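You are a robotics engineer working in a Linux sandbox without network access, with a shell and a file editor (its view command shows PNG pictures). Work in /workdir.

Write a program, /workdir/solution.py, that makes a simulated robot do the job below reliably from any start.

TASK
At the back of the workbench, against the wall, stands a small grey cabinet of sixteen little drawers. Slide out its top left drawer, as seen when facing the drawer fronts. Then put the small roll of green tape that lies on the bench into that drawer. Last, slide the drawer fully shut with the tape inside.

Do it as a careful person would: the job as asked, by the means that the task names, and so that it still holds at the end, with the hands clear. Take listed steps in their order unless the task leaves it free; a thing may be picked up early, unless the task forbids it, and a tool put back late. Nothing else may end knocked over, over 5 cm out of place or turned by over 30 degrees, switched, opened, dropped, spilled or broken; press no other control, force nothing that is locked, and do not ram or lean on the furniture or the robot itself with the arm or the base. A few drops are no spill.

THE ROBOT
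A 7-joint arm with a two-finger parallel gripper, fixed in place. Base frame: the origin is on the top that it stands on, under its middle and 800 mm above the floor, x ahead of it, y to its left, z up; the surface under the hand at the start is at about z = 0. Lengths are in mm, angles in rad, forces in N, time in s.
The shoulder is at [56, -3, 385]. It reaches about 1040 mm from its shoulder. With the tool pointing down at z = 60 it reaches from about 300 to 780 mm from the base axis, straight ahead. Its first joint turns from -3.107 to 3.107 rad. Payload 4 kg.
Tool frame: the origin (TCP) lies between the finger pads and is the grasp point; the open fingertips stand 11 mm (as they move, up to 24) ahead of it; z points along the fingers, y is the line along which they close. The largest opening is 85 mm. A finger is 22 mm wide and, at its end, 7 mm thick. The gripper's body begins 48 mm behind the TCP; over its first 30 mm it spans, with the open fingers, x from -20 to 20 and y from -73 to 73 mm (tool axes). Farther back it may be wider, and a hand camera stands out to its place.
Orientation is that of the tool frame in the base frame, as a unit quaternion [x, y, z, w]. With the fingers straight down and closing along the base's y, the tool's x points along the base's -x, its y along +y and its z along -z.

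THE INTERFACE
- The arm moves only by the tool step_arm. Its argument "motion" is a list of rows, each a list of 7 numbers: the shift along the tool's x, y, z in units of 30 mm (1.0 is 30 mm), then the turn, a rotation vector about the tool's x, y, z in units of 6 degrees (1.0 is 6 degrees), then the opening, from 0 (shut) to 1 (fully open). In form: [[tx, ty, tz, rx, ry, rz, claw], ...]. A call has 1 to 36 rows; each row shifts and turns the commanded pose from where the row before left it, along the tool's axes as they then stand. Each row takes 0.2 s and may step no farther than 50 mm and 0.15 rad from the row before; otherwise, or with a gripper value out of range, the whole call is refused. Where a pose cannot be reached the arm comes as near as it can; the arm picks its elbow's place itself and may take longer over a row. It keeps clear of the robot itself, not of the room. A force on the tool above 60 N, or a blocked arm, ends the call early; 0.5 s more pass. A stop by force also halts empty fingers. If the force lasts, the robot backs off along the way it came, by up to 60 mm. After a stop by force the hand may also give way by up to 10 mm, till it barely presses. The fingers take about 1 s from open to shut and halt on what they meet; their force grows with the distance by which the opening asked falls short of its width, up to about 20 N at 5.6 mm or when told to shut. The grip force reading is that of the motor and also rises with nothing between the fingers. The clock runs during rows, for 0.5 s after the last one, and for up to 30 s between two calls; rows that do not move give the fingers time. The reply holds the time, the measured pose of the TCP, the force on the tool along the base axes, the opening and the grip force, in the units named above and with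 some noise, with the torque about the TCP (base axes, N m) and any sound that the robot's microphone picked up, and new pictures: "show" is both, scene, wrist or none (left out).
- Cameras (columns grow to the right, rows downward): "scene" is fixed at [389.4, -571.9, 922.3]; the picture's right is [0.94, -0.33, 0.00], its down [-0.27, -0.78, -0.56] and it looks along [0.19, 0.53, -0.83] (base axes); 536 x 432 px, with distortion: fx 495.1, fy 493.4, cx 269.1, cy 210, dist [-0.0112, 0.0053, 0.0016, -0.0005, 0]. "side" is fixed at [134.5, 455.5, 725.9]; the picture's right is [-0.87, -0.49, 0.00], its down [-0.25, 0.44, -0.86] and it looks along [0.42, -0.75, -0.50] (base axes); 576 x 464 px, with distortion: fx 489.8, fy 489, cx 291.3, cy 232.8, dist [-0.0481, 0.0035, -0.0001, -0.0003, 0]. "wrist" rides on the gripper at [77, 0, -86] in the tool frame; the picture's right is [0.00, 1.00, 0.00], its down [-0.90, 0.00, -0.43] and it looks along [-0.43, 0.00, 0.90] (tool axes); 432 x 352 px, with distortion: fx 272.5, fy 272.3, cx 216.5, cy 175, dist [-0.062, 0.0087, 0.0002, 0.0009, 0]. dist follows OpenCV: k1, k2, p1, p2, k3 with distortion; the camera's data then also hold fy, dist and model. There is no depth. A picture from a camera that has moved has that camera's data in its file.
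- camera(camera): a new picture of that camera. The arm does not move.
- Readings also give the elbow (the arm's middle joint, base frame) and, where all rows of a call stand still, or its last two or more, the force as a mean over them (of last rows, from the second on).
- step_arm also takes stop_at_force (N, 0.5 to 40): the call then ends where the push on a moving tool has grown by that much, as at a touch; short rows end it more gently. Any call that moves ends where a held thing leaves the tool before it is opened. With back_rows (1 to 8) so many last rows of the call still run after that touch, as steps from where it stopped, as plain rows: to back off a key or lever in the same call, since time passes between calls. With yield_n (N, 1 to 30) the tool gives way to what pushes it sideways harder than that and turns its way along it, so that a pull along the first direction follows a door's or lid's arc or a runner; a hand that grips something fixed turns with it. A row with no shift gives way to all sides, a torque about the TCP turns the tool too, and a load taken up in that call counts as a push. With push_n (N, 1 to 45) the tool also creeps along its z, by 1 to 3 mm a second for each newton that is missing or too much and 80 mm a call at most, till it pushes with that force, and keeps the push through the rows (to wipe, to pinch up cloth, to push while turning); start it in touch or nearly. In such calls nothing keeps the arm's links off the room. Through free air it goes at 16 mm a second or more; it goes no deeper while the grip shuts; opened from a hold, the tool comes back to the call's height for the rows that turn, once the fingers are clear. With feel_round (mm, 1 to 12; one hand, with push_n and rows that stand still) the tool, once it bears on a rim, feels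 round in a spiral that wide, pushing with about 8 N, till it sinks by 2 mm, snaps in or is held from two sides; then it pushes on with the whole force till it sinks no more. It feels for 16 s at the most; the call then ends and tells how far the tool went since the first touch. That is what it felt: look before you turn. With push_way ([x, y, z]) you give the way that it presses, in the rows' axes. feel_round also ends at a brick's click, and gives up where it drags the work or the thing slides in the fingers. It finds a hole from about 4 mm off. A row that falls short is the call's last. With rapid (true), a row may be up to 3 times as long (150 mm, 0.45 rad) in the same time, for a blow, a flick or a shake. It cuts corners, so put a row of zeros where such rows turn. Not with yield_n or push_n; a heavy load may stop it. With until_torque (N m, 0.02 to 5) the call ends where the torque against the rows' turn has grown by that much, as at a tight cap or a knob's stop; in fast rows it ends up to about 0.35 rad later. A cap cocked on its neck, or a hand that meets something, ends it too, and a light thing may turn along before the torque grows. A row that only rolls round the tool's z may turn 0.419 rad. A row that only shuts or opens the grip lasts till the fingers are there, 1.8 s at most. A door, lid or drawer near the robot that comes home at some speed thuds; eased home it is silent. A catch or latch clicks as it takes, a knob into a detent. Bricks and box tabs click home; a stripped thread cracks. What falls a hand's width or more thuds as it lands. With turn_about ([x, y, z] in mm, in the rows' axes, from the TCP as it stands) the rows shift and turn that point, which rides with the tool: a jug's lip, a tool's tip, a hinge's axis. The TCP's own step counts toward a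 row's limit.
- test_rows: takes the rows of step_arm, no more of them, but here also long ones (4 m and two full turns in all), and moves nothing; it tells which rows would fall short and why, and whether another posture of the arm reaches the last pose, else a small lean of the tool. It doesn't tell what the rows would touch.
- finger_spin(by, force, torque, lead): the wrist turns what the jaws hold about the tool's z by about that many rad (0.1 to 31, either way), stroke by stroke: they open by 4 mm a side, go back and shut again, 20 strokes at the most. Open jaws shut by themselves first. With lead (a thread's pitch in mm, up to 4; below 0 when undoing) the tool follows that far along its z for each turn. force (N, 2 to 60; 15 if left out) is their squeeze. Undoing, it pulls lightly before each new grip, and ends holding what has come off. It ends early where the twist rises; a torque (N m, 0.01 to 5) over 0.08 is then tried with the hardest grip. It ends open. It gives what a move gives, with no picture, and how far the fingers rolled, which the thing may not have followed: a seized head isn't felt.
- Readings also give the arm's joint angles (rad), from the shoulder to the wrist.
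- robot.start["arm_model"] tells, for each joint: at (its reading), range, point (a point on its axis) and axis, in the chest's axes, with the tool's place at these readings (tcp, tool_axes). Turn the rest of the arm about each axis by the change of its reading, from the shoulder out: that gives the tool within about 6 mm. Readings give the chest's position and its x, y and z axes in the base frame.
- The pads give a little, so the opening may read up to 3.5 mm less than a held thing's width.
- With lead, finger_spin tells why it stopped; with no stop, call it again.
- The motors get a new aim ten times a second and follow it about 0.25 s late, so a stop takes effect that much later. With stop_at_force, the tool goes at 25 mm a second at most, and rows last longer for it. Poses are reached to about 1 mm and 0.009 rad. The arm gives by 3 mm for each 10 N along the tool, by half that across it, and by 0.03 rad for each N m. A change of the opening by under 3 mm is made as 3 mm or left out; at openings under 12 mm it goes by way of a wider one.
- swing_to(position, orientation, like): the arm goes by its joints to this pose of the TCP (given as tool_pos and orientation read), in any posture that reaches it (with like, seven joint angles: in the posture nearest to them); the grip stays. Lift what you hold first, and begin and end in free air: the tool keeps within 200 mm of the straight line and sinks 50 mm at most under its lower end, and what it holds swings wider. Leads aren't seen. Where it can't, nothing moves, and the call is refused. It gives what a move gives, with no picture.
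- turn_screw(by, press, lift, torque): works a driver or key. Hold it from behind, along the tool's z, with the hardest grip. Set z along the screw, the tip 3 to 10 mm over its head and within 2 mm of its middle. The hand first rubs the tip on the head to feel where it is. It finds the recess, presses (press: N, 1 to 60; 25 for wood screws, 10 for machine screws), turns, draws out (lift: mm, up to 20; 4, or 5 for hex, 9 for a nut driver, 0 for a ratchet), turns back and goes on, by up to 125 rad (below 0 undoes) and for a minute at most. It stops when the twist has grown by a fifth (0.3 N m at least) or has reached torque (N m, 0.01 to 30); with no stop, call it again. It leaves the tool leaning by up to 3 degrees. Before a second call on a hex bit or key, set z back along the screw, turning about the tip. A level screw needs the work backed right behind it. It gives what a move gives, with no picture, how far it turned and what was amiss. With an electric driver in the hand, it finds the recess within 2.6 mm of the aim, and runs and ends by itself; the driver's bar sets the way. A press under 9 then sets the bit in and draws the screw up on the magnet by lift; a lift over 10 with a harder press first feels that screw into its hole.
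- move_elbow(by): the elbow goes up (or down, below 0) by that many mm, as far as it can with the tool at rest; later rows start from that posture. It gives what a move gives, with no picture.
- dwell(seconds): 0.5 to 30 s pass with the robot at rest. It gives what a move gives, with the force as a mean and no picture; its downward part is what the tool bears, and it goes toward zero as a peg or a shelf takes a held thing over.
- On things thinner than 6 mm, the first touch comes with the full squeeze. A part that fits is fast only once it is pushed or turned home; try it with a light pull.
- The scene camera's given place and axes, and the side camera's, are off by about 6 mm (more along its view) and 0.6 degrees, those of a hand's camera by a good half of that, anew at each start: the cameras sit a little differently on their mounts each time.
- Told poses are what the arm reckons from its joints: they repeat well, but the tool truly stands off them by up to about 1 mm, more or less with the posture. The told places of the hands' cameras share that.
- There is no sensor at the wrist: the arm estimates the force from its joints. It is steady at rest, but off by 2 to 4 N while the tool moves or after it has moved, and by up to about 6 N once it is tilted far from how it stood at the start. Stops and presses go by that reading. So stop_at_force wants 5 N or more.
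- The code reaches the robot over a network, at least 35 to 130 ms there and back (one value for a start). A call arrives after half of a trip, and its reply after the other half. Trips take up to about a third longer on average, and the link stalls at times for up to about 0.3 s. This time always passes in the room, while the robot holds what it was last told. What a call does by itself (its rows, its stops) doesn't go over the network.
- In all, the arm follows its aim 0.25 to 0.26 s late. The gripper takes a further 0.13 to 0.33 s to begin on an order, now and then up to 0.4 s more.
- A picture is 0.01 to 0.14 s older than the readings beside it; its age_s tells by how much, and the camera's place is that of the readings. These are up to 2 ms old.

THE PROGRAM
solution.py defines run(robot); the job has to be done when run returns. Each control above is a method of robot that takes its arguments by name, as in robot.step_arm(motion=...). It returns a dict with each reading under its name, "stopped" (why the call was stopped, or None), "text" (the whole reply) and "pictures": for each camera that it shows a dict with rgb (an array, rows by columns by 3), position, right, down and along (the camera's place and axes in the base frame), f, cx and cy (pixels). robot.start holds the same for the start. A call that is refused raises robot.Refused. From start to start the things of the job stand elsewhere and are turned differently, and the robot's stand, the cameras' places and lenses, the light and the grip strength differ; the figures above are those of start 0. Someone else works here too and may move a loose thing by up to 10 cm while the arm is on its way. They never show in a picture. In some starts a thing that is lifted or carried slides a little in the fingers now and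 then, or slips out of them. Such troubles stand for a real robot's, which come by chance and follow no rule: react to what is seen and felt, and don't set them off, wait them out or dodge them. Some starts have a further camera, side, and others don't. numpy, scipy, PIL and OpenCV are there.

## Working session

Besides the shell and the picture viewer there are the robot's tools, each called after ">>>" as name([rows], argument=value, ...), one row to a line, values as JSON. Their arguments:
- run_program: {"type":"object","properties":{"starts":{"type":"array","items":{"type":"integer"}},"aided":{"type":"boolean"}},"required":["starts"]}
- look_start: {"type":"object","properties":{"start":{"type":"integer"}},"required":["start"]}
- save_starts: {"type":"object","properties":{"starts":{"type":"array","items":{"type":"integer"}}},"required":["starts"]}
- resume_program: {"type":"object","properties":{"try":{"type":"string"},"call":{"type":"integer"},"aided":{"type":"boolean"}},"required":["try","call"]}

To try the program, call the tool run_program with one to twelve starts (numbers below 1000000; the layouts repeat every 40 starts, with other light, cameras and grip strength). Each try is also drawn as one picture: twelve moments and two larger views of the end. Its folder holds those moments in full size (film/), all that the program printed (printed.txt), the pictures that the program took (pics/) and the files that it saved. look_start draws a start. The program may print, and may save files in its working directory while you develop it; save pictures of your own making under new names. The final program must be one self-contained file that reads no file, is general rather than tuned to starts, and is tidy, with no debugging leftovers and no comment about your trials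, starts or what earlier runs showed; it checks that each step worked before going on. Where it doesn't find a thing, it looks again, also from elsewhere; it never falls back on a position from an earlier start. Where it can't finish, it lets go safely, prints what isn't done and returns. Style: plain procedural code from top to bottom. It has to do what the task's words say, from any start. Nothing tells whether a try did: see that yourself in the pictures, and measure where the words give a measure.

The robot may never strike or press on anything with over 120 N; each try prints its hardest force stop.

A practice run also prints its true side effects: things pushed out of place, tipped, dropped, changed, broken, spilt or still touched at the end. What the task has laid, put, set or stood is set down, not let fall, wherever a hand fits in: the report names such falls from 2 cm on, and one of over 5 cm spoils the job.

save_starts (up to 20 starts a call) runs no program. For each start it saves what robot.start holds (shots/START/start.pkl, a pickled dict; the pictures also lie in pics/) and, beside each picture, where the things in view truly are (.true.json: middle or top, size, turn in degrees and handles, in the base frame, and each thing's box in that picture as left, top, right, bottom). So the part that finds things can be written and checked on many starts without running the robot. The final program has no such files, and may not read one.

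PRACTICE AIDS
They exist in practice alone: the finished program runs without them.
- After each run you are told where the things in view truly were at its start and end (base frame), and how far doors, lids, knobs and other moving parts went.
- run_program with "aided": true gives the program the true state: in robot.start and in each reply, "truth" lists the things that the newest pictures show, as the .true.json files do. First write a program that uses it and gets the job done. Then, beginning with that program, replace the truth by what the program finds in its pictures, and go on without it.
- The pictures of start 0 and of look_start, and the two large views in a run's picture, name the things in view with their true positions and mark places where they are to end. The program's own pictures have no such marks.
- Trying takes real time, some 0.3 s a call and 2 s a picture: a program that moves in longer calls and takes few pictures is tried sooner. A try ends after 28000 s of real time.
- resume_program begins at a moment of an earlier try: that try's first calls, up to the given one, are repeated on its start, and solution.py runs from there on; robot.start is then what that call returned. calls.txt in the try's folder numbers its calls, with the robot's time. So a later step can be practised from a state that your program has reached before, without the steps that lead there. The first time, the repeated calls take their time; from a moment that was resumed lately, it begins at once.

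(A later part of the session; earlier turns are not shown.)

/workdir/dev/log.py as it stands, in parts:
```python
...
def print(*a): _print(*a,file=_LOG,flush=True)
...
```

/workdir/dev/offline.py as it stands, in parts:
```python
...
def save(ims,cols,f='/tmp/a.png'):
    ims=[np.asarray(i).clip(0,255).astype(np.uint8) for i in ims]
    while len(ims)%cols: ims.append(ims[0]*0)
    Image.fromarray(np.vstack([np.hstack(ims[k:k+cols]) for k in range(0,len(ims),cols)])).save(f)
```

View /workdir/runs/026_start107/film.png

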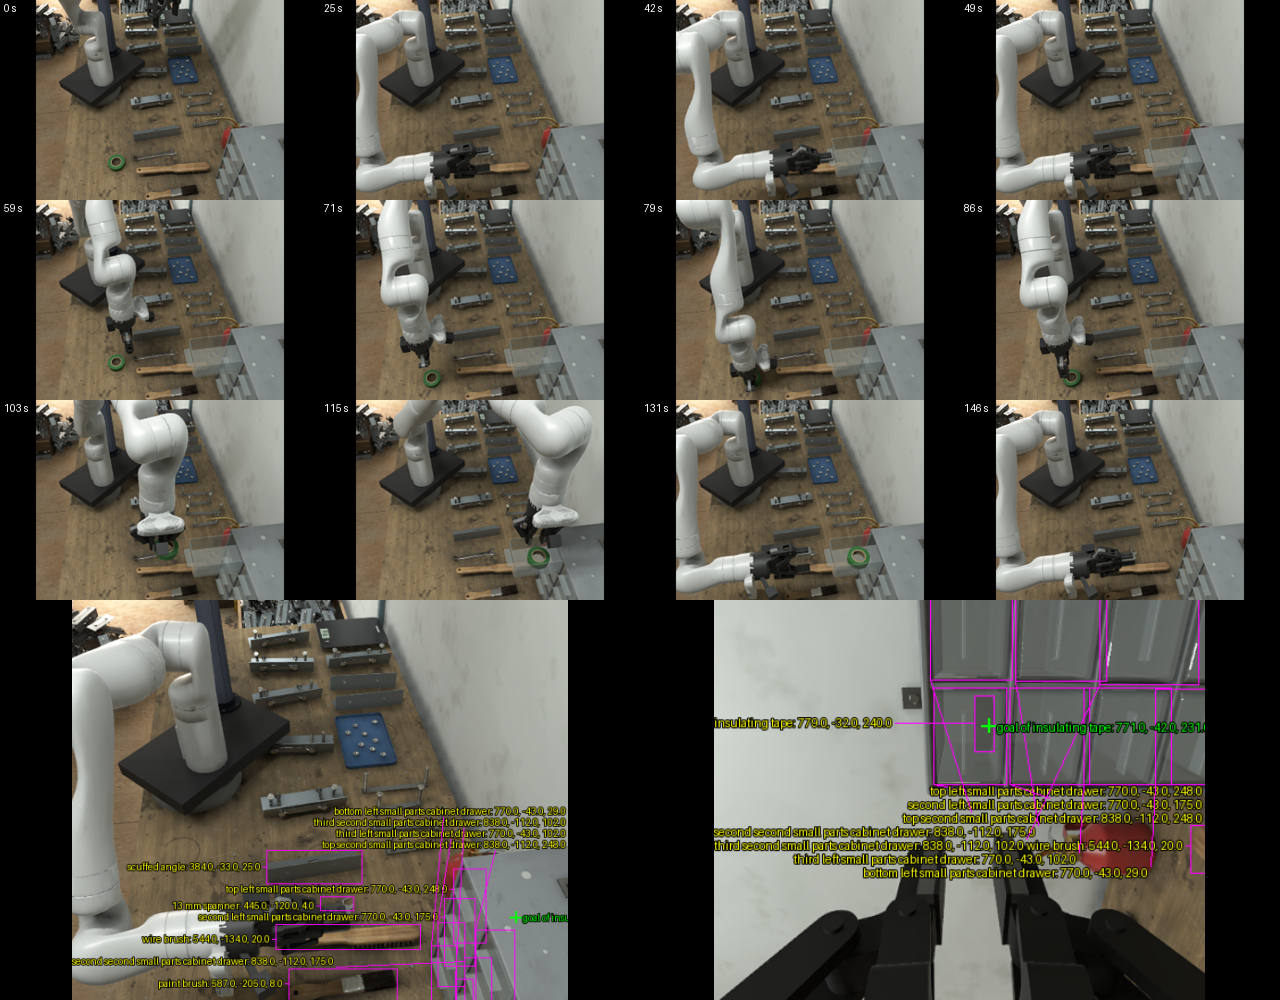

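>>> run_program(starts=[110,111,113,114,115,116,117,118,119,120,121,122])

```text
start 110: the program ran to its end; ended at 122 s after 55 calls; force stops 0; side effects: none; picture: runs/027_start110/film.png
truly, at the start (base frame, mm): top left small parts cabinet drawer middle [78.0, 805.0, 248.0], slid to 0.0 (shut 0.0, open 125.0); insulating tape middle [252.0, 220.0, 10.0], turned -68.0 degrees; top left small parts cabinet drawer inside top [77.0, 806.0, 231.0], turned 45.0 degrees; M8 nut middle [8.0, 257.0, 57.0], turned 139.0 degrees
truly, at the end (base frame, mm): top left small parts cabinet drawer middle [78.0, 805.0, 248.0], slid to -0.0 (shut 0.0, open 125.0); insulating tape middle [66.0, 815.0, 240.0], turned -153.0 degrees; top left small parts cabinet drawer inside top [77.0, 806.0, 231.0], turned 45.0 degrees; paint brush middle [240.0, 622.0, 8.0], turned 137.0 degrees; wire brush middle [170.0, 580.0, 20.0], turned 132.0 degrees; tin of touch-up primer middle [318.0, 686.0, 14.0], turned 135.0 degrees; second left small parts cabinet drawer middle [78.0, 805.0, 175.0], slid to 0.0 (shut 0.0, open 125.0); top second small parts cabinet drawer middle [147.0, 874.0, 248.0], slid to 0.0 (shut 0.0, open 125.0); second second small parts cabinet drawer middle [147.0, 874.0, 175.0], slid to 0.0 (shut 0.0, open 125.0); 13 mm spanner middle [155.0, 481.0, 4.0], turned 139.0 degrees; third left small parts cabinet drawer middle [78.0, 805.0, 102.0], slid to 0.0 (shut 0.0, open 125.0); third second small parts cabinet drawer middle [147.0, 874.0, 102.0], slid to 0.0 (shut 0.0, open 125.0); top third small parts cabinet drawer middle [215.0, 942.0, 248.0], slid to 0.0 (shut 0.0, open 125.0); second third small parts cabinet drawer middle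 [215.0, 942.0, 175.0], slid to 0.0 (shut 0.0, open 125.0); cotton rag middle [427.0, 783.0, 1.0], its own corners [[586.0, 793.0, 1.0], [450.0, 938.0, 1.0], [277.0, 774.0, 1.0], [411.0, 631.0, 2.0]], 100% lying open; bottom left small parts cabinet drawer middle [78.0, 805.0, 29.0], slid to 0.0 (shut 0.0, open 125.0)
truly, parts that move: top left small parts cabinet drawer slides from 0 (shut) to 125 (open) mm: 0 at the start, 0 to 124.8 on the way, -0 at the end; top second small parts cabinet drawer slides from 0 (shut) to 125 (open) mm: 0 at the start, 0 to 0 on the way, 0 at the end; second left small parts cabinet drawer slides from 0 (shut) to 125 (open) mm: 0 at the start, 0 to 0 on the way, 0 at the end; second second small parts cabinet drawer slides from 0 (shut) to 125 (open) mm: 0 at the start, 0 to 0 on the way, 0 at the end; top third small parts cabinet drawer slides from 0 (shut) to 125 (open) mm: 0 at the start, 0 to 0 on the way, 0 at the end; third left small parts cabinet drawer slides from 0 (shut) to 125 (open) mm: 0 at the start, 0 to 0 on the way, 0 at the end; second third small parts cabinet drawer slides from 0 (shut) to 125 (open) mm: 0 at the start, 0 to 0 on the way, 0 at the end; third second small parts cabinet drawer slides from 0 (shut) to 125 (open) mm: 0 at the start, 0 to 0 on the way, 0 at the end
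Done: the tape lies in the top left drawer, and the drawer is shut.

start 111: the program ran to its end; ended at 112 s after 53 calls; force stops 0; side effects: none; picture: runs/027_start111/film.png
truly, at the start (base frame, mm): top left small parts cabinet drawer middle [514.0, -474.0, 248.0], slid to 0.0 (shut 0.0, open 125.0); insulating tape middle [-4.0, -292.0, 10.0], turned -23.0 degrees; top left small parts cabinet drawer inside top [516.0, -474.0, 231.0], turned -90.0 degrees; vice jaw middle [-115.0, -650.0, 70.0], slid to -0.0 (shut 0.0, open 80.0)
truly, at the end (base frame, mm): top left small parts cabinet drawer middle [514.0, -474.0, 248.0], slid to -0.0 (shut 0.0, open 125.0); insulating tape middle [526.0, -474.0, 240.0], turned -108.0 degrees; top left small parts cabinet drawer inside top [516.0, -474.0, 231.0], turned -90.0 degrees; paint brush middle [270.0, -460.0, 8.0], turned 2.0 degrees; wire brush middle [290.0, -380.0, 20.0], turned -3.0 degrees; tin of touch-up primer middle [260.0, -560.0, 14.0], turned 0.0 degrees; second left small parts cabinet drawer middle [514.0, -474.0, 175.0], slid to 0.0 (shut 0.0, open 125.0); top second small parts cabinet drawer middle [514.0, -571.0, 248.0], slid to 0.0 (shut 0.0, open 125.0); second second small parts cabinet drawer middle [514.0, -571.0, 175.0], slid to 0.0 (shut 0.0, open 125.0); 13 mm spanner middle [230.0, -300.0, 4.0], turned 4.0 degrees; third left small parts cabinet drawer middle [514.0, -474.0, 102.0], slid to 0.0 (shut 0.0, open 125.0); third second small parts cabinet drawer middle [514.0, -571.0, 102.0], slid to 0.0 (shut 0.0, open 125.0); top third small parts cabinet drawer middle [514.0, -668.0, 248.0], slid to 0.0 (shut 0.0, open 125.0); second third small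 parts cabinet drawer middle [514.0, -668.0, 175.0], slid to 0.0 (shut 0.0, open 125.0); cotton rag middle [252.0, -706.0, 1.0], its own corners [[146.0, -825.0, 1.0], [345.0, -831.0, 1.0], [352.0, -593.0, 1.0], [155.0, -587.0, 2.0]], 100% lying open; bottom left small parts cabinet drawer middle [514.0, -474.0, 29.0], slid to 0.0 (shut 0.0, open 125.0)
truly, parts that move: top left small parts cabinet drawer slides from 0 (shut) to 125 (open) mm: 0 at the start, 0 to 124.8 on the way, -0 at the end; vice jaw slides from 0 (shut) to 80 (open) mm: -0 at the start, -0 to -0 on the way, -0 at the end; top second small parts cabinet drawer slides from 0 (shut) to 125 (open) mm: 0 at the start, 0 to 0 on the way, 0 at the end; second left small parts cabinet drawer slides from 0 (shut) to 125 (open) mm: 0 at the start, 0 to 0 on the way, 0 at the end; second second small parts cabinet drawer slides from 0 (shut) to 125 (open) mm: 0 at the start, 0 to 0 on the way, 0 at the end; top third small parts cabinet drawer slides from 0 (shut) to 125 (open) mm: 0 at the start, 0 to 0 on the way, 0 at the end; second third small parts cabinet drawer slides from 0 (shut) to 125 (open) mm: 0 at the start, 0 to 0 on the way, 0 at the end; third left small parts cabinet drawer slides from 0 (shut) to 125 (open) mm: 0 at the start, 0 to 0 on the way, 0 at the end
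Done: the tape lies in the top left drawer, and the drawer is shut.

start 113: the program ran to its end; ended at 131 s after 63 calls; force stops 0; side effects: none; picture: runs/027_start113/film.png
truly, at the start (base frame, mm): top left small parts cabinet drawer middle [805.0, -78.0, 248.0], slid to 0.0 (shut 0.0, open 125.0); insulating tape middle [221.0, -207.0, 10.0], turned 153.0 degrees; top left small parts cabinet drawer inside top [806.0, -77.0, 231.0], turned -45.0 degrees
truly, at the end (base frame, mm): top left small parts cabinet drawer middle [805.0, -78.0, 248.0], slid to -0.0 (shut 0.0, open 125.0); insulating tape middle [812.0, -70.0, 240.0], turned 10.0 degrees; top left small parts cabinet drawer inside top [806.0, -77.0, 231.0], turned -45.0 degrees; paint brush middle [622.0, -241.0, 8.0], turned 47.0 degrees; wire brush middle [580.0, -170.0, 20.0], turned 42.0 degrees; tin of touch-up primer middle [686.0, -318.0, 14.0], turned 45.0 degrees; second left small parts cabinet drawer middle [805.0, -78.0, 175.0], slid to 0.0 (shut 0.0, open 125.0); top second small parts cabinet drawer middle [874.0, -147.0, 248.0], slid to 0.0 (shut 0.0, open 125.0); second second small parts cabinet drawer middle [874.0, -147.0, 175.0], slid to 0.0 (shut 0.0, open 125.0); 13 mm spanner middle [481.0, -155.0, 4.0], turned 49.0 degrees; third left small parts cabinet drawer middle [805.0, -78.0, 102.0], slid to 0.0 (shut 0.0, open 125.0); third second small parts cabinet drawer middle [874.0, -147.0, 102.0], slid to 0.0 (shut 0.0, open 125.0); top third small parts cabinet drawer middle [942.0, -216.0, 248.0], slid to 0.0 (shut 0.0, open 125.0); second third small parts cabinet drawer middle [942.0, -216.0, 175.0], slid to 0.0 (shut 0.0, open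 125.0); cotton rag middle [783.0, -427.0, 1.0], its own corners [[793.0, -586.0, 1.0], [938.0, -450.0, 1.0], [774.0, -277.0, 1.0], [630.0, -411.0, 2.0]], 100% lying open; bottom left small parts cabinet drawer middle [805.0, -78.0, 29.0], slid to 0.0 (shut 0.0, open 125.0)
truly, parts that move: top left small parts cabinet drawer slides from 0 (shut) to 125 (open) mm: 0 at the start, 0 to 124.8 on the way, -0 at the end; top second small parts cabinet drawer slides from 0 (shut) to 125 (open) mm: 0 at the start, 0 to 0 on the way, 0 at the end; second left small parts cabinet drawer slides from 0 (shut) to 125 (open) mm: 0 at the start, 0 to 0 on the way, 0 at the end; second second small parts cabinet drawer slides from 0 (shut) to 125 (open) mm: 0 at the start, 0 to 0 on the way, 0 at the end; top third small parts cabinet drawer slides from 0 (shut) to 125 (open) mm: 0 at the start, 0 to 0 on the way, 0 at the end; third left small parts cabinet drawer slides from 0 (shut) to 125 (open) mm: 0 at the start, 0 to 0 on the way, 0 at the end; second third small parts cabinet drawer slides from 0 (shut) to 125 (open) mm: 0 at the start, 0 to 0 on the way, 0 at the end; third second small parts cabinet drawer slides from 0 (shut) to 125 (open) mm: 0 at the start, 0 to 0 on the way, 0 at the end
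Done: the tape lies in the top left drawer, and the drawer is shut.

start 114: the program ran to its end; ended at 111 s after 48 calls; force stops 0; side effects: none; picture: runs/027_start114/film.png
truly, at the start (base frame, mm): top left small parts cabinet drawer middle [574.0, 514.0, 248.0], slid to 0.0 (shut 0.0, open 125.0); insulating tape middle [407.0, -87.0, 10.0], turned -144.0 degrees; M8 nut middle [215.0, 396.0, 59.0], turned 86.0 degrees; M8 nut middle [127.0, 319.0, 57.0], turned 94.0 degrees; M8 nut middle [165.0, 414.0, 59.0], turned 95.0 degrees; M8 nut middle [137.0, 176.0, 57.0], turned 94.0 degrees; short strap of the bolted bracket middle [131.0, 241.0, 26.0], turned 94.0 degrees; M8 nut middle [157.0, 510.0, 59.0], turned 95.0 degrees; M8 nut middle [100.0, 287.0, 26.0], turned 94.0 degrees
truly, at the end (base frame, mm): top left small parts cabinet drawer middle [574.0, 514.0, 248.0], slid to -0.0 (shut 0.0, open 125.0); insulating tape middle [574.0, 525.0, 240.0], turned 138.0 degrees; top left small parts cabinet drawer inside top [574.0, 515.0, 231.0], turned 0.0 degrees; paint brush middle [560.0, 270.0, 8.0], turned 92.0 degrees; wire brush middle [480.0, 290.0, 20.0], turned 87.0 degrees; tin of touch-up primer middle [660.0, 260.0, 14.0], turned 90.0 degrees; second left small parts cabinet drawer middle [574.0, 514.0, 175.0], slid to 0.0 (shut 0.0, open 125.0); top second small parts cabinet drawer middle [671.0, 514.0, 248.0], slid to 0.0 (shut 0.0, open 125.0); second second small parts cabinet drawer middle [671.0, 514.0, 175.0], slid to 0.0 (shut 0.0, open 125.0); 13 mm spanner middle [400.0, 230.0, 4.0], turned 94.0 degrees; third left small parts cabinet drawer middle [574.0, 514.0, 102.0], slid to 0.0 (shut 0.0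, open 125.0); third second small parts cabinet drawer middle [671.0, 514.0, 102.0], slid to 0.0 (shut 0.0, open 125.0); top third small parts cabinet drawer middle [768.0, 514.0, 248.0], slid to 0.0 (shut 0.0, open 125.0); second third small parts cabinet drawer middle [768.0, 514.0, 175.0], slid to 0.0 (shut 0.0, open 125.0); cotton rag middle [806.0, 252.0, 1.0], its own corners [[925.0, 146.0, 1.0], [931.0, 345.0, 1.0], [693.0, 352.0, 1.0], [687.0, 155.0, 2.0]], 100% lying open; bottom left small parts cabinet drawer middle [574.0, 514.0, 29.0], slid to 0.0 (shut 0.0, open 125.0)
truly, parts that move: top left small parts cabinet drawer slides from 0 (shut) to 125 (open) mm: 0 at the start, 0 to 124.8 on the way, -0 at the end; top second small parts cabinet drawer slides from 0 (shut) to 125 (open) mm: 0 at the start, 0 to 0 on the way, 0 at the end; second left small parts cabinet drawer slides from 0 (shut) to 125 (open) mm: 0 at the start, 0 to 0 on the way, 0 at the end; second second small parts cabinet drawer slides from 0 (shut) to 125 (open) mm: 0 at the start, 0 to 0 on the way, 0 at the end; top third small parts cabinet drawer slides from 0 (shut) to 125 (open) mm: 0 at the start, 0 to 0 on the way, 0 at the end; third left small parts cabinet drawer slides from 0 (shut) to 125 (open) mm: 0 at the start, 0 to 0 on the way, 0 at the end; second third small parts cabinet drawer slides from 0 (shut) to 125 (open) mm: 0 at the start, 0 to 0 on the way, 0 at the end; third second small parts cabinet drawer slides from 0 (shut) to 125 (open) mm: 0 at the start, 0 to 0 on the way, 0 at the end
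Done: the tape lies in the top left drawer, and the drawer is shut.

start 115: the program ran to its end; ended at 121 s after 49 calls; force stops 0; side effects: none; picture: runs/027_start115/film.png
truly, at the start (base frame, mm): top left small parts cabinet drawer middle [149.0, 876.0, 248.0], slid to 0.0 (shut 0.0, open 125.0); insulating tape middle [255.0, 227.0, 10.0], turned 48.0 degrees
truly, at the end (base frame, mm): top left small parts cabinet drawer middle [149.0, 876.0, 248.0], slid to -0.0 (shut 0.0, open 125.0); insulating tape middle [139.0, 887.0, 240.0], turned -59.0 degrees; top left small parts cabinet drawer inside top [148.0, 877.0, 231.0], turned 45.0 degrees; paint brush middle [311.0, 693.0, 8.0], turned 137.0 degrees; wire brush middle [240.0, 651.0, 20.0], turned 132.0 degrees; tin of touch-up primer middle [389.0, 757.0, 14.0], turned 135.0 degrees; second left small parts cabinet drawer middle [149.0, 876.0, 175.0], slid to 0.0 (shut 0.0, open 125.0); top second small parts cabinet drawer middle [218.0, 944.0, 248.0], slid to 0.0 (shut 0.0, open 125.0); second second small parts cabinet drawer middle [218.0, 944.0, 175.0], slid to 0.0 (shut 0.0, open 125.0); 13 mm spanner middle [226.0, 551.0, 4.0], turned 139.0 degrees; third left small parts cabinet drawer middle [149.0, 876.0, 102.0], slid to 0.0 (shut 0.0, open 125.0); third second small parts cabinet drawer middle [218.0, 944.0, 102.0], slid to 0.0 (shut 0.0, open 125.0); top third small parts cabinet drawer middle [286.0, 1013.0, 248.0], slid to 0.0 (shut 0.0, open 125.0); second third small parts cabinet drawer middle [286.0, 1013.0, 175.0], slid to 0.0 (shut 0.0, open 125.0); cotton rag middle [498.0, 854.0, 1.0], its own corners [[657.0, 864.0, 1.0], [520.0, 1009.0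, 1.0], [348.0, 845.0, 1.0], [482.0, 701.0, 2.0]], 100% lying open; bottom left small parts cabinet drawer middle [149.0, 876.0, 29.0], slid to 0.0 (shut 0.0, open 125.0)
truly, parts that move: top left small parts cabinet drawer slides from 0 (shut) to 125 (open) mm: 0 at the start, 0 to 124.8 on the way, -0 at the end; top second small parts cabinet drawer slides from 0 (shut) to 125 (open) mm: 0 at the start, 0 to 0 on the way, 0 at the end; second left small parts cabinet drawer slides from 0 (shut) to 125 (open) mm: 0 at the start, 0 to 0 on the way, 0 at the end; second second small parts cabinet drawer slides from 0 (shut) to 125 (open) mm: 0 at the start, 0 to 0 on the way, 0 at the end; top third small parts cabinet drawer slides from 0 (shut) to 125 (open) mm: 0 at the start, 0 to 0 on the way, 0 at the end; second third small parts cabinet drawer slides from 0 (shut) to 125 (open) mm: 0 at the start, 0 to 0 on the way, 0 at the end; third left small parts cabinet drawer slides from 0 (shut) to 125 (open) mm: 0 at the start, 0 to 0 on the way, 0 at the end; third second small parts cabinet drawer slides from 0 (shut) to 125 (open) mm: 0 at the start, 0 to 0 on the way, 0 at the end
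Done: the tape lies in the top left drawer, and the drawer is shut.

start 116: the program ran to its end; ended at 119 s after 52 calls; force stops 0; side effects: none; picture: runs/027_start116/film.png
truly, at the start (base frame, mm): top left small parts cabinet drawer middle [514.0, -725.0, 248.0], slid to 0.0 (shut 0.0, open 125.0); insulating tape middle [89.0, -319.0, 10.0], turned 85.0 degrees; M8 nut middle [414.0, -315.0, 59.0], turned 5.0 degrees; M8 nut middle [319.0, -277.0, 57.0], turned 4.0 degrees; M8 nut middle [510.0, -307.0, 59.0], turned 5.0 degrees; M8 nut middle [396.0, -365.0, 59.0], turned -4.0 degrees; bare long strap middle [468.0, -250.0, 32.0], turned 0.0 degrees; M8 nut middle [540.0, -375.0, 59.0], turned -4.0 degrees; M8 nut middle [466.0, -134.0, 7.0], turned -175.0 degrees; M8 nut middle [399.0, -122.0, 7.0], turned -64.0 degrees; two-nut short strap middle [462.0, -311.0, 32.0], turned 5.0 degrees; M8 nut middle [443.0, -111.0, 7.0], turned 37.0 degrees; M8 nut middle [287.0, -250.0, 26.0], turned 4.0 degrees
truly, at the end (base frame, mm): top left small parts cabinet drawer middle [514.0, -725.0, 248.0], slid to -0.0 (shut 0.0, open 125.0); insulating tape middle [501.0, -728.0, 240.0], turned -15.0 degrees; paint brush middle [270.0, -710.0, 8.0], turned 2.0 degrees; wire brush middle [290.0, -630.0, 20.0], turned -3.0 degrees; tin of touch-up primer middle [260.0, -810.0, 14.0], turned 0.0 degrees; second left small parts cabinet drawer middle [514.0, -725.0, 175.0], slid to 0.0 (shut 0.0, open 125.0); top second small parts cabinet drawer middle [514.0, -822.0, 248.0], slid to 0.0 (shut 0.0, open 125.0); second second small parts cabinet drawer middle [514.0, -822.0, 175.0], slid to 0.0 (shut 0.0, open 125.0); 13 mm spanner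 middle [230.0, -550.0, 4.0], turned 4.0 degrees; third left small parts cabinet drawer middle [514.0, -725.0, 102.0], slid to 0.0 (shut 0.0, open 125.0); third second small parts cabinet drawer middle [514.0, -822.0, 102.0], slid to 0.0 (shut 0.0, open 125.0); top third small parts cabinet drawer middle [514.0, -919.0, 248.0], slid to 0.0 (shut 0.0, open 125.0); second third small parts cabinet drawer middle [514.0, -919.0, 175.0], slid to 0.0 (shut 0.0, open 125.0); cotton rag middle [252.0, -956.0, 1.0], its own corners [[146.0, -1075.0, 1.0], [345.0, -1081.0, 1.0], [352.0, -843.0, 1.0], [155.0, -837.0, 2.0]], 100% lying open; bottom left small parts cabinet drawer middle [514.0, -725.0, 29.0], slid to 0.0 (shut 0.0, open 125.0); scuffed angle middle [249.0, -445.0, 25.0], turned 3.0 degrees
truly, parts that move: top left small parts cabinet drawer slides from 0 (shut) to 125 (open) mm: 0 at the start, 0 to 124.8 on the way, -0 at the end; top second small parts cabinet drawer slides from 0 (shut) to 125 (open) mm: 0 at the start, 0 to 0 on the way, 0 at the end; second left small parts cabinet drawer slides from 0 (shut) to 125 (open) mm: 0 at the start, 0 to 0 on the way, 0 at the end; second second small parts cabinet drawer slides from 0 (shut) to 125 (open) mm: 0 at the start, 0 to 0 on the way, 0 at the end; top third small parts cabinet drawer slides from 0 (shut) to 125 (open) mm: 0 at the start, 0 to 0 on the way, 0 at the end; third left small parts cabinet drawer slides from 0 (shut) to 125 (open) mm: 0 at the start, 0 to 0 on the way, 0 at the end; second third small parts cabinet drawer slides from 0 (shut) to 125 (open) mm: 0 at the start, 0 to 0 on the way, 0 at the end; third second small parts cabinet drawer slides from 0 (shut) to 125 (open) mm: 0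 at the start, 0 to 0 on the way, 0 at the end
Done: the tape lies in the top left drawer, and the drawer is shut.

start 117: the program ran to its end; ended at 118 s after 50 calls; force stops 0; side effects: none; picture: runs/027_start117/film.png
truly, at the start (base frame, mm): top left small parts cabinet drawer middle [724.0, 514.0, 248.0], slid to 0.0 (shut 0.0, open 125.0); insulating tape middle [354.0, -58.0, 10.0], turned 57.0 degrees
truly, at the end (base frame, mm): top left small parts cabinet drawer middle [724.0, 514.0, 248.0], slid to -0.0 (shut 0.0, open 125.0); insulating tape middle [722.0, 521.0, 240.0], turned -27.0 degrees; top left small parts cabinet drawer inside top [724.0, 515.0, 231.0], turned 0.0 degrees; paint brush middle [710.0, 270.0, 8.0], turned 92.0 degrees; wire brush middle [630.0, 290.0, 20.0], turned 87.0 degrees; tin of touch-up primer middle [810.0, 260.0, 14.0], turned 90.0 degrees; second left small parts cabinet drawer middle [724.0, 514.0, 175.0], slid to 0.0 (shut 0.0, open 125.0); top second small parts cabinet drawer middle [821.0, 514.0, 248.0], slid to 0.0 (shut 0.0, open 125.0); second second small parts cabinet drawer middle [821.0, 514.0, 175.0], slid to 0.0 (shut 0.0, open 125.0); 13 mm spanner middle [550.0, 230.0, 4.0], turned 94.0 degrees; third left small parts cabinet drawer middle [724.0, 514.0, 102.0], slid to 0.0 (shut 0.0, open 125.0); third second small parts cabinet drawer middle [821.0, 514.0, 102.0], slid to 0.0 (shut 0.0, open 125.0); top third small parts cabinet drawer middle [918.0, 514.0, 248.0], slid to 0.0 (shut 0.0, open 125.0); second third small parts cabinet drawer middle [918.0, 514.0, 175.0], slid to 0.0 (shut 0.0, open 125.0); cotton rag middle [956.0, 252.0, 1.0], its own corners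 [[1075.0, 146.0, 1.0], [1081.0, 345.0, 1.0], [843.0, 352.0, 1.0], [837.0, 155.0, 2.0]], 100% lying open; bottom left small parts cabinet drawer middle [724.0, 514.0, 29.0], slid to 0.0 (shut 0.0, open 125.0)
truly, parts that move: top left small parts cabinet drawer slides from 0 (shut) to 125 (open) mm: 0 at the start, 0 to 124.8 on the way, -0 at the end; top second small parts cabinet drawer slides from 0 (shut) to 125 (open) mm: 0 at the start, 0 to 0 on the way, 0 at the end; second left small parts cabinet drawer slides from 0 (shut) to 125 (open) mm: 0 at the start, 0 to 0 on the way, 0 at the end; second second small parts cabinet drawer slides from 0 (shut) to 125 (open) mm: 0 at the start, 0 to 0 on the way, 0 at the end; top third small parts cabinet drawer slides from 0 (shut) to 125 (open) mm: 0 at the start, 0 to 0 on the way, 0 at the end; third left small parts cabinet drawer slides from 0 (shut) to 125 (open) mm: 0 at the start, 0 to 0 on the way, 0 at the end; second third small parts cabinet drawer slides from 0 (shut) to 125 (open) mm: 0 at the start, 0 to 0 on the way, 0 at the end; third second small parts cabinet drawer slides from 0 (shut) to 125 (open) mm: 0 at the start, 0 to 0 on the way, 0 at the end
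Done: the tape lies in the top left drawer, and the drawer is shut.

start 118: the program ran to its end; ended at 168 s after 75 calls; force stops 0; side effects: none; picture: runs/027_start118/film.png
truly, at the start (base frame, mm): top left small parts cabinet drawer middle [514.0, -525.0, 248.0], slid to 0.0 (shut 0.0, open 125.0); insulating tape middle [89.0, -260.0, 10.0], turned 118.0 degrees; top left small parts cabinet drawer inside top [516.0, -525.0, 231.0], turned -90.0 degrees; vice jaw middle [-115.0, -700.0, 70.0], slid to -0.0 (shut 0.0, open 80.0)
truly, at the end (base frame, mm): top left small parts cabinet drawer middle [514.0, -525.0, 248.0], slid to -0.0 (shut 0.0, open 125.0); insulating tape middle [529.0, -525.0, 240.0], turned 164.0 degrees; top left small parts cabinet drawer inside top [516.0, -525.0, 231.0], turned -90.0 degrees; paint brush middle [270.0, -510.0, 8.0], turned 2.0 degrees; wire brush middle [290.0, -430.0, 20.0], turned -3.0 degrees; tin of touch-up primer middle [260.0, -610.0, 14.0], turned 0.0 degrees; second left small parts cabinet drawer middle [514.0, -525.0, 175.0], slid to 0.0 (shut 0.0, open 125.0); top second small parts cabinet drawer middle [514.0, -622.0, 248.0], slid to 0.0 (shut 0.0, open 125.0); second second small parts cabinet drawer middle [514.0, -622.0, 175.0], slid to 0.0 (shut 0.0, open 125.0); 13 mm spanner middle [230.0, -350.0, 4.0], turned 4.0 degrees; third left small parts cabinet drawer middle [514.0, -525.0, 102.0], slid to 0.0 (shut 0.0, open 125.0); third second small parts cabinet drawer middle [514.0, -622.0, 102.0], slid to 0.0 (shut 0.0, open 125.0); top third small parts cabinet drawer middle [514.0, -719.0, 248.0], slid to 0.0 (shut 0.0, open 125.0); second third small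 parts cabinet drawer middle [514.0, -719.0, 175.0], slid to 0.0 (shut 0.0, open 125.0); cotton rag middle [252.0, -756.0, 1.0], its own corners [[146.0, -875.0, 1.0], [345.0, -881.0, 1.0], [352.0, -643.0, 1.0], [155.0, -637.0, 2.0]], 100% lying open; bottom left small parts cabinet drawer middle [514.0, -525.0, 29.0], slid to 0.0 (shut 0.0, open 125.0)
truly, parts that move: top left small parts cabinet drawer slides from 0 (shut) to 125 (open) mm: 0 at the start, 0 to 124.8 on the way, -0 at the end; vice jaw slides from 0 (shut) to 80 (open) mm: -0 at the start, -0 to -0 on the way, -0 at the end; top second small parts cabinet drawer slides from 0 (shut) to 125 (open) mm: 0 at the start, 0 to 0 on the way, 0 at the end; second left small parts cabinet drawer slides from 0 (shut) to 125 (open) mm: 0 at the start, 0 to 0 on the way, 0 at the end; second second small parts cabinet drawer slides from 0 (shut) to 125 (open) mm: 0 at the start, 0 to 0 on the way, 0 at the end; top third small parts cabinet drawer slides from 0 (shut) to 125 (open) mm: 0 at the start, 0 to 0 on the way, 0 at the end; third left small parts cabinet drawer slides from 0 (shut) to 125 (open) mm: 0 at the start, 0 to 0 on the way, 0 at the end; second third small parts cabinet drawer slides from 0 (shut) to 125 (open) mm: 0 at the start, 0 to 0 on the way, 0 at the end
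Done: the tape lies in the top left drawer, and the drawer is shut.

start 119: the program ran to its end; ended at 110 s after 50 calls; force stops 0; side effects: none; picture: runs/027_start119/film.png
truly, at the start (base frame, mm): top left small parts cabinet drawer middle [514.0, -524.0, 248.0], slid to 0.0 (shut 0.0, open 125.0); insulating tape middle [-4.0, -270.0, 10.0], turned -87.0 degrees; top left small parts cabinet drawer inside top [515.0, -524.0, 231.0], turned -90.0 degrees; second left small parts cabinet drawer middle [514.0, -524.0, 175.0], slid to 0.0 (shut 0.0, open 125.0); top second small parts cabinet drawer middle [514.0, -621.0, 248.0], slid to 0.0 (shut 0.0, open 125.0); M8 nut middle [396.0, -165.0, 59.0], turned -4.0 degrees; scuffed angle middle [249.0, -245.0, 25.0], turned 3.0 degrees; wire brush middle [290.0, -430.0, 20.0], turned -3.0 degrees
truly, at the end (base frame, mm): top left small parts cabinet drawer middle [514.0, -524.0, 248.0], slid to -0.0 (shut 0.0, open 125.0); insulating tape middle [532.0, -522.0, 240.0], turned -165.0 degrees; top left small parts cabinet drawer inside top [515.0, -524.0, 231.0], turned -90.0 degrees; paint brush middle [270.0, -510.0, 8.0], turned 2.0 degrees; wire brush middle [290.0, -430.0, 20.0], turned -3.0 degrees; tin of touch-up primer middle [260.0, -610.0, 14.0], turned 0.0 degrees; second left small parts cabinet drawer middle [514.0, -524.0, 175.0], slid to 0.0 (shut 0.0, open 125.0); top second small parts cabinet drawer middle [514.0, -621.0, 248.0], slid to 0.0 (shut 0.0, open 125.0); second second small parts cabinet drawer middle [514.0, -621.0, 175.0], slid to 0.0 (shut 0.0, open 125.0); 13 mm spanner middle [230.0, -350.0, 4.0], turned 4.0 degrees; third left small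 parts cabinet drawer middle [514.0, -524.0, 102.0], slid to 0.0 (shut 0.0, open 125.0); third second small parts cabinet drawer middle [514.0, -621.0, 102.0], slid to 0.0 (shut 0.0, open 125.0); top third small parts cabinet drawer middle [514.0, -718.0, 248.0], slid to 0.0 (shut 0.0, open 125.0); second third small parts cabinet drawer middle [514.0, -718.0, 175.0], slid to 0.0 (shut 0.0, open 125.0); cotton rag middle [252.0, -756.0, 1.0], its own corners [[146.0, -875.0, 1.0], [345.0, -881.0, 1.0], [352.0, -643.0, 1.0], [155.0, -637.0, 2.0]], 100% lying open; bottom left small parts cabinet drawer middle [514.0, -524.0, 29.0], slid to 0.0 (shut 0.0, open 125.0)
truly, parts that move: top left small parts cabinet drawer slides from 0 (shut) to 125 (open) mm: 0 at the start, 0 to 124.8 on the way, -0 at the end; second left small parts cabinet drawer slides from 0 (shut) to 125 (open) mm: 0 at the start, 0 to 0 on the way, 0 at the end; top second small parts cabinet drawer slides from 0 (shut) to 125 (open) mm: 0 at the start, 0 to 0 on the way, 0 at the end; second second small parts cabinet drawer slides from 0 (shut) to 125 (open) mm: 0 at the start, 0 to 0 on the way, 0 at the end; top third small parts cabinet drawer slides from 0 (shut) to 125 (open) mm: 0 at the start, 0 to 0 on the way, 0 at the end; third left small parts cabinet drawer slides from 0 (shut) to 125 (open) mm: 0 at the start, 0 to 0 on the way, 0 at the end; second third small parts cabinet drawer slides from 0 (shut) to 125 (open) mm: 0 at the start, 0 to 0 on the way, 0 at the end; third second small parts cabinet drawer slides from 0 (shut) to 125 (open) mm: 0 at the start, 0 to 0 on the way, 0 at the end
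Done: the tape lies in the top left drawer, and the drawer is shut.

start 120: the program ran to its end; ended at 116 s after 52 calls; force stops 0; side effects: none; picture: runs/027_start120/film.png
truly, at the start (base frame, mm): top left small parts cabinet drawer middle [770.0, -43.0, 248.0], slid to 0.0 (shut 0.0, open 125.0); insulating tape middle [378.0, -253.0, 10.0], turned 126.0 degrees; top left small parts cabinet drawer inside top [771.0, -42.0, 231.0], turned -45.0 degrees; M8 nut middle [432.0, 128.0, 59.0], turned 41.0 degrees; second left small parts cabinet drawer middle [770.0, -43.0, 175.0], slid to 0.0 (shut 0.0, open 125.0); scuffed angle middle [384.0, -33.0, 25.0], turned 48.0 degrees; M8 nut middle [409.0, 176.0, 59.0], turned 50.0 degrees; top second small parts cabinet drawer middle [838.0, -111.0, 248.0], slid to 0.0 (shut 0.0, open 125.0); M8 nut middle [316.0, 136.0, 57.0], turned 49.0 degrees; wire brush middle [544.0, -134.0, 20.0], turned 42.0 degrees; 13 mm spanner middle [445.0, -120.0, 4.0], turned 49.0 degrees; bare short strap middle [525.0, 128.0, 32.0], turned 48.0 degrees; M8 nut middle [221.0, 27.0, 57.0], turned 49.0 degrees; empty oil can middle [636.0, 85.0, 93.0], turned 45.0 degrees
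truly, at the end (base frame, mm): top left small parts cabinet drawer middle [770.0, -43.0, 248.0], slid to -0.0 (shut 0.0, open 125.0); insulating tape middle [775.0, -34.0, 240.0], turned 29.0 degrees; top left small parts cabinet drawer inside top [771.0, -42.0, 231.0], turned -45.0 degrees; paint brush middle [587.0, -205.0, 8.0], turned 47.0 degrees; wire brush middle [544.0, -134.0, 20.0], turned 42.0 degrees; tin of touch-up primer middle [651.0, -283.0, 14.0], turned 45.0 degrees; second left small parts cabinet drawer middle [770.0, -43.0, 175.0], slid to 0.0 (shut 0.0, open 125.0); top second small parts cabinet drawer middle [838.0, -111.0, 248.0], slid to 0.0 (shut 0.0, open 125.0); second second small parts cabinet drawer middle [838.0, -111.0, 175.0], slid to 0.0 (shut 0.0, open 125.0); 13 mm spanner middle [445.0, -120.0, 4.0], turned 49.0 degrees; third left small parts cabinet drawer middle [770.0, -43.0, 102.0], slid to 0.0 (shut 0.0, open 125.0); third second small parts cabinet drawer middle [838.0, -111.0, 102.0], slid to 0.0 (shut 0.0, open 125.0); top third small parts cabinet drawer middle [907.0, -180.0, 248.0], slid to 0.0 (shut 0.0, open 125.0); second third small parts cabinet drawer middle [907.0, -180.0, 175.0], slid to 0.0 (shut 0.0, open 125.0); cotton rag middle [748.0, -392.0, 1.0], its own corners [[758.0, -551.0, 1.0], [903.0, -414.0, 1.0], [739.0, -242.0, 1.0], [595.0, -376.0, 2.0]], 100% lying open; bottom left small parts cabinet drawer middle [770.0, -43.0, 29.0], slid to 0.0 (shut 0.0, open 125.0)
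truly, parts that move: top left small parts cabinet drawer slides from 0 (shut) to 125 (open) mm: 0 at the start, 0 to 124.8 on the way, -0 at the end; second left small parts cabinet drawer slides from 0 (shut) to 125 (open) mm: 0 at the start, 0 to 0 on the way, 0 at the end; top second small parts cabinet drawer slides from 0 (shut) to 125 (open) mm: 0 at the start, 0 to 0 on the way, 0 at the end; second second small parts cabinet drawer slides from 0 (shut) to 125 (open) mm: 0 at the start, 0 to 0 on the way, 0 at the end; top third small parts cabinet drawer slides from 0 (shut) to 125 (open) mm: 0 at the start, 0 to 0 on the way, 0 at the end; third left small parts cabinet drawer slides from 0 (shut) to 125 (open) mm: 0 at the start, 0 to 0 on the way, 0 at the end; second third small parts cabinet drawer slides from 0 (shut) to 125 (open) mm: 0 at the start, 0 to 0 on the way, 0 at the end; third second small parts cabinet drawer slides from 0 (shut) to 125 (open) mm: 0 at the start, 0 to 0 on the way, 0 at the end
Done: the tape lies in the top left drawer, and the drawer is shut.

start 121: the program ran to its end; ended at 118 s after 52 calls; force stops 0; side effects: none; picture: runs/027_start121/film.png
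truly, at the start (base frame, mm): top left small parts cabinet drawer middle [699.0, 28.0, 248.0], slid to 0.0 (shut 0.0, open 125.0); insulating tape middle [233.0, -257.0, 10.0], turned -141.0 degrees; top left small parts cabinet drawer inside top [700.0, 29.0, 231.0], turned -45.0 degrees; top second small parts cabinet drawer middle [767.0, -41.0, 248.0], slid to 0.0 (shut 0.0, open 125.0); second left small parts cabinet drawer middle [699.0, 28.0, 175.0], slid to 0.0 (shut 0.0, open 125.0); second second small parts cabinet drawer middle [767.0, -41.0, 175.0], slid to 0.0 (shut 0.0, open 125.0); top third small parts cabinet drawer middle [836.0, -109.0, 248.0], slid to 0.0 (shut 0.0, open 125.0); wire brush middle [474.0, -64.0, 20.0], turned 42.0 degrees; third left small parts cabinet drawer middle [699.0, 28.0, 102.0], slid to 0.0 (shut 0.0, open 125.0); paint brush middle [516.0, -134.0, 8.0], turned 47.0 degrees; second third small parts cabinet drawer middle [836.0, -109.0, 175.0], slid to 0.0 (shut 0.0, open 125.0); third second small parts cabinet drawer middle [767.0, -41.0, 102.0], slid to 0.0 (shut 0.0, open 125.0); tin of touch-up primer middle [580.0, -212.0, 14.0], turned 45.0 degrees
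truly, at the end (base frame, mm): top left small parts cabinet drawer middle [699.0, 28.0, 248.0], slid to -0.0 (shut 0.0, open 125.0); insulating tape middle [708.0, 37.0, 240.0], turned 140.0 degrees; top left small parts cabinet drawer inside top [700.0, 29.0, 231.0], turned -45.0 degrees; paint brush middle [516.0, -134.0, 8.0], turned 47.0 degrees; wire brush middle [474.0, -64.0, 20.0], turned 42.0 degrees; tin of touch-up primer middle [580.0, -212.0, 14.0], turned 45.0 degrees; second left small parts cabinet drawer middle [699.0, 28.0, 175.0], slid to 0.0 (shut 0.0, open 125.0); top second small parts cabinet drawer middle [767.0, -41.0, 248.0], slid to 0.0 (shut 0.0, open 125.0); second second small parts cabinet drawer middle [767.0, -41.0, 175.0], slid to 0.0 (shut 0.0, open 125.0); 13 mm spanner middle [375.0, -49.0, 4.0], turned 49.0 degrees; third left small parts cabinet drawer middle [699.0, 28.0, 102.0], slid to 0.0 (shut 0.0, open 125.0); third second small parts cabinet drawer middle [767.0, -41.0, 102.0], slid to 0.0 (shut 0.0, open 125.0); top third small parts cabinet drawer middle [836.0, -109.0, 248.0], slid to 0.0 (shut 0.0, open 125.0); second third small parts cabinet drawer middle [836.0, -109.0, 175.0], slid to 0.0 (shut 0.0, open 125.0); cotton rag middle [677.0, -321.0, 1.0], its own corners [[687.0, -480.0, 1.0], [832.0, -344.0, 1.0], [668.0, -171.0, 1.0], [525.0, -305.0, 2.0]], 100% lying open; bottom left small parts cabinet drawer middle [699.0, 28.0, 29.0], slid to 0.0 (shut 0.0, open 125.0)
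truly, parts that move: top left small parts cabinet drawer slides from 0 (shut) to 125 (open) mm: 0 at the start, 0 to 124.8 on the way, -0 at the end; top second small parts cabinet drawer slides from 0 (shut) to 125 (open) mm: 0 at the start, 0 to 0 on the way, 0 at the end; second left small parts cabinet drawer slides from 0 (shut) to 125 (open) mm: 0 at the start, 0 to 0 on the way, 0 at the end; second second small parts cabinet drawer slides from 0 (shut) to 125 (open) mm: 0 at the start, 0 to 0 on the way, 0 at the end; top third small parts cabinet drawer slides from 0 (shut) to 125 (open) mm: 0 at the start, 0 to 0 on the way, 0 at the end; third left small parts cabinet drawer slides from 0 (shut) to 125 (open) mm: 0 at the start, 0 to 0 on the way, 0 at the end; second third small parts cabinet drawer slides from 0 (shut) to 125 (open) mm: 0 at the start, 0 to 0 on the way, 0 at the end; third second small parts cabinet drawer slides from 0 (shut) to 125 (open) mm: 0 at the start, 0 to 0 on the way, 0 at the end
Done: the tape lies in the top left drawer, and the drawer is shut.

start 122: the program ran to its end; ended at 119 s after 50 calls; force stops 0; side effects: none; picture: runs/027_start122/film.png
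truly, at the start (base frame, mm): top left small parts cabinet drawer middle [805.0, -78.0, 248.0], slid to 0.0 (shut 0.0, open 125.0); insulating tape middle [250.0, -294.0, 10.0], turned 34.0 degrees; M8 nut middle [445.0, 141.0, 59.0], turned 50.0 degrees; M8 nut middle [351.0, 100.0, 57.0], turned 49.0 degrees; M8 nut middle [467.0, 93.0, 59.0], turned 41.0 degrees; M8 nut middle [507.0, 214.0, 59.0], turned 50.0 degrees; M8 nut middle [576.0, 187.0, 59.0], turned 41.0 degrees; bare long strap middle [437.0, 225.0, 32.0], turned 45.0 degrees; two-nut short strap middle [476.0, 178.0, 32.0], turned 50.0 degrees; M8 nut middle [309.0, 97.0, 26.0], turned 49.0 degrees; two-nut long strap middle [522.0, 140.0, 32.0], turned 41.0 degrees; short strap of the bolted bracket middle [298.0, 43.0, 26.0], turned 49.0 degrees; long strap of the bolted bracket middle [296.0, 52.0, 32.0], turned 49.0 degrees; bolted bracket middle [300.0, 52.0, 32.0], turned 49.0 degrees; M8 nut middle [257.0, -8.0, 57.0], turned 49.0 degrees; M8 nut middle [298.0, 267.0, 7.0], turned -19.0 degrees
truly, at the end (base frame, mm): top left small parts cabinet drawer middle [805.0, -78.0, 248.0], slid to -0.0 (shut 0.0, open 125.0); insulating tape middle [813.0, -68.0, 240.0], turned -44.0 degrees; paint brush middle [622.0, -241.0, 8.0], turned 47.0 degrees; wire brush middle [580.0, -170.0, 20.0], turned 42.0 degrees; tin of touch-up primer middle [686.0, -318.0, 14.0], turned 45.0 degrees; second left small parts cabinet drawer middle [805.0, -78.0, 175.0], slid to 0.0 (shut 0.0, open 125.0); top second small parts cabinet drawer middle [874.0, -147.0, 248.0], slid to 0.0 (shut 0.0, open 125.0); second second small parts cabinet drawer middle [874.0, -147.0, 175.0], slid to 0.0 (shut 0.0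, open 125.0); 13 mm spanner middle [481.0, -155.0, 4.0], turned 49.0 degrees; third left small parts cabinet drawer middle [805.0, -78.0, 102.0], slid to 0.0 (shut 0.0, open 125.0); third second small parts cabinet drawer middle [874.0, -147.0, 102.0], slid to 0.0 (shut 0.0, open 125.0); top third small parts cabinet drawer middle [942.0, -216.0, 248.0], slid to 0.0 (shut 0.0, open 125.0); second third small parts cabinet drawer middle [942.0, -216.0, 175.0], slid to 0.0 (shut 0.0, open 125.0); cotton rag middle [783.0, -427.0, 1.0], its own corners [[793.0, -586.0, 1.0], [938.0, -450.0, 1.0], [774.0, -277.0, 1.0], [630.0, -411.0, 2.0]], 100% lying open; bottom left small parts cabinet drawer middle [805.0, -78.0, 29.0], slid to 0.0 (shut 0.0, open 125.0); scuffed angle middle [420.0, -68.0, 25.0], turned 48.0 degrees
truly, parts that move: top left small parts cabinet drawer slides from 0 (shut) to 125 (open) mm: 0 at the start, 0 to 124.8 on the way, -0 at the end; top second small parts cabinet drawer slides from 0 (shut) to 125 (open) mm: 0 at the start, 0 to 0 on the way, 0 at the end; second left small parts cabinet drawer slides from 0 (shut) to 125 (open) mm: 0 at the start, 0 to 0 on the way, 0 at the end; second second small parts cabinet drawer slides from 0 (shut) to 125 (open) mm: 0 at the start, 0 to 0 on the way, 0 at the end; top third small parts cabinet drawer slides from 0 (shut) to 125 (open) mm: 0 at the start, 0 to 0 on the way, 0 at the end; third left small parts cabinet drawer slides from 0 (shut) to 125 (open) mm: 0 at the start, 0 to 0 on the way, 0 at the end; second third small parts cabinet drawer slides from 0 (shut) to 125 (open) mm: 0 at the start, 0 to 0 on the way, 0 at the end; third second small parts cabinet drawer slides from 0 (shut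) to 125 (open) mm: 0 at the start, 0 to 0 on the way, 0 at the end
Done: the tape lies in the top left drawer, and the drawer is shut.
```

```bash
cd /workdir && cmp solution.py dev/clean3.py && python - <<'E'
import glob
from PIL import Image
for d in sorted(glob.glob('runs/02[67]_*')):
    s=''.join({'step_arm':'s','camera':'C','swing_to':'w'}.get(l.split()[-1],'') for l in open(d+'/calls.txt') if l.strip())
    print(d[9:].ljust(9),s)
ims=[Image.open(f'runs/027_start{i}/film.png').crop((0,0,1280,600)) for i in (113,118)]
c=Image.new('RGB',(1280,1200)); [c.paste(m,(0,600*k)) for k,m in enumerate(ims)]; c.save('/tmp/a.png')
E
```

```text
start100  swwCwCwCsssssssssssCwwwCsCsCsssssCwsCssssssCswwwssss
start101  swCwCwCsssssssssssCwwwCwsCsssssCwsCssssssCswwwssss
start102  swwCwCwCsssssssssssCwwwCsCsssssCwsCssssssCswwwssss
start103  swwwCwCwCsssssssssssCwwwCsCsssssCwsCssssssCswwwssss
start104  swCwCwCsssssssssssCwwwCsCssCwCsCsssssCwsCsssssssCswwwssss
start105  swCwCwCsssssssssssCwCsCsssssCwsCssssssCswwwssss
start106  swCwCwCsssssssssssCCCwwwCsCsssssCwsCssssssCswwwssss
start107  swCwCwCsssssssssssCCCwwwCsCsCsCssssssCwCsCssssssCwCsCsssssCwsCssssssCswwwssss
start108  swCwCwCsssssssssssCwwwCsCssssssCwsCssssssCswwwssss
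start109  swCwCwCsssssssssssCwCsCsssssCwsCssssssCswwwssss
start112  swCwCwCsssssssssssCwwwCwCsssssssCwCsCsCsssssCwsCssssssCswwwssss
start72   swCwCwCsssssssssssCwwwCwCsssssssCwCsCsssssCwsCssssssCswwwssss
start110  swwCwCwCsssssssssssCwwwCsCsCsCsssssCwsCsssssssCswwwssss
start111  swCwCwCsssssssssssCwwwCsCsCsCsssssCwsCssssssCswwwssss
start113  swwCwCwCsssssssssssCwwwCsCsssssCwsCwCsCsssssCwsCssssssCswwwssss
start114  swwCwCwCsssssssssssCwCsCsssssCwsCssssssCswwwssss
start115  swCwCwCsssssssssssCwwwCsCsssssCwsCssssssCswwwssss
start116  swwwCwCwCsssssssssssCwwwCsCsssssCwsCsssssssCswwwssss
start117  swwCwCwCsssssssssssCwwwCsCsssssCwsCssssssCswwwssss
start118  swCwCwCsssssssssssCwwwCsCsssssCwsCwCwCsssssssCwCsCsssssCwsCsssssssCswwwssss
start119  swwCwCwCsssssssssssCwwwCsCsssssCwsCssssssCswwwssss
start120  swwwwCwCwCsssssssssssCwwwCsCsssssCwsCssssssCswwwssss
start121  swwwCwwCwCsssssssssssCwwwCsCsssssCwsCssssssCswwwssss
start122  swwCwCwCsssssssssssCwwwCsCsssssCwsCssssssCswwwssss
```

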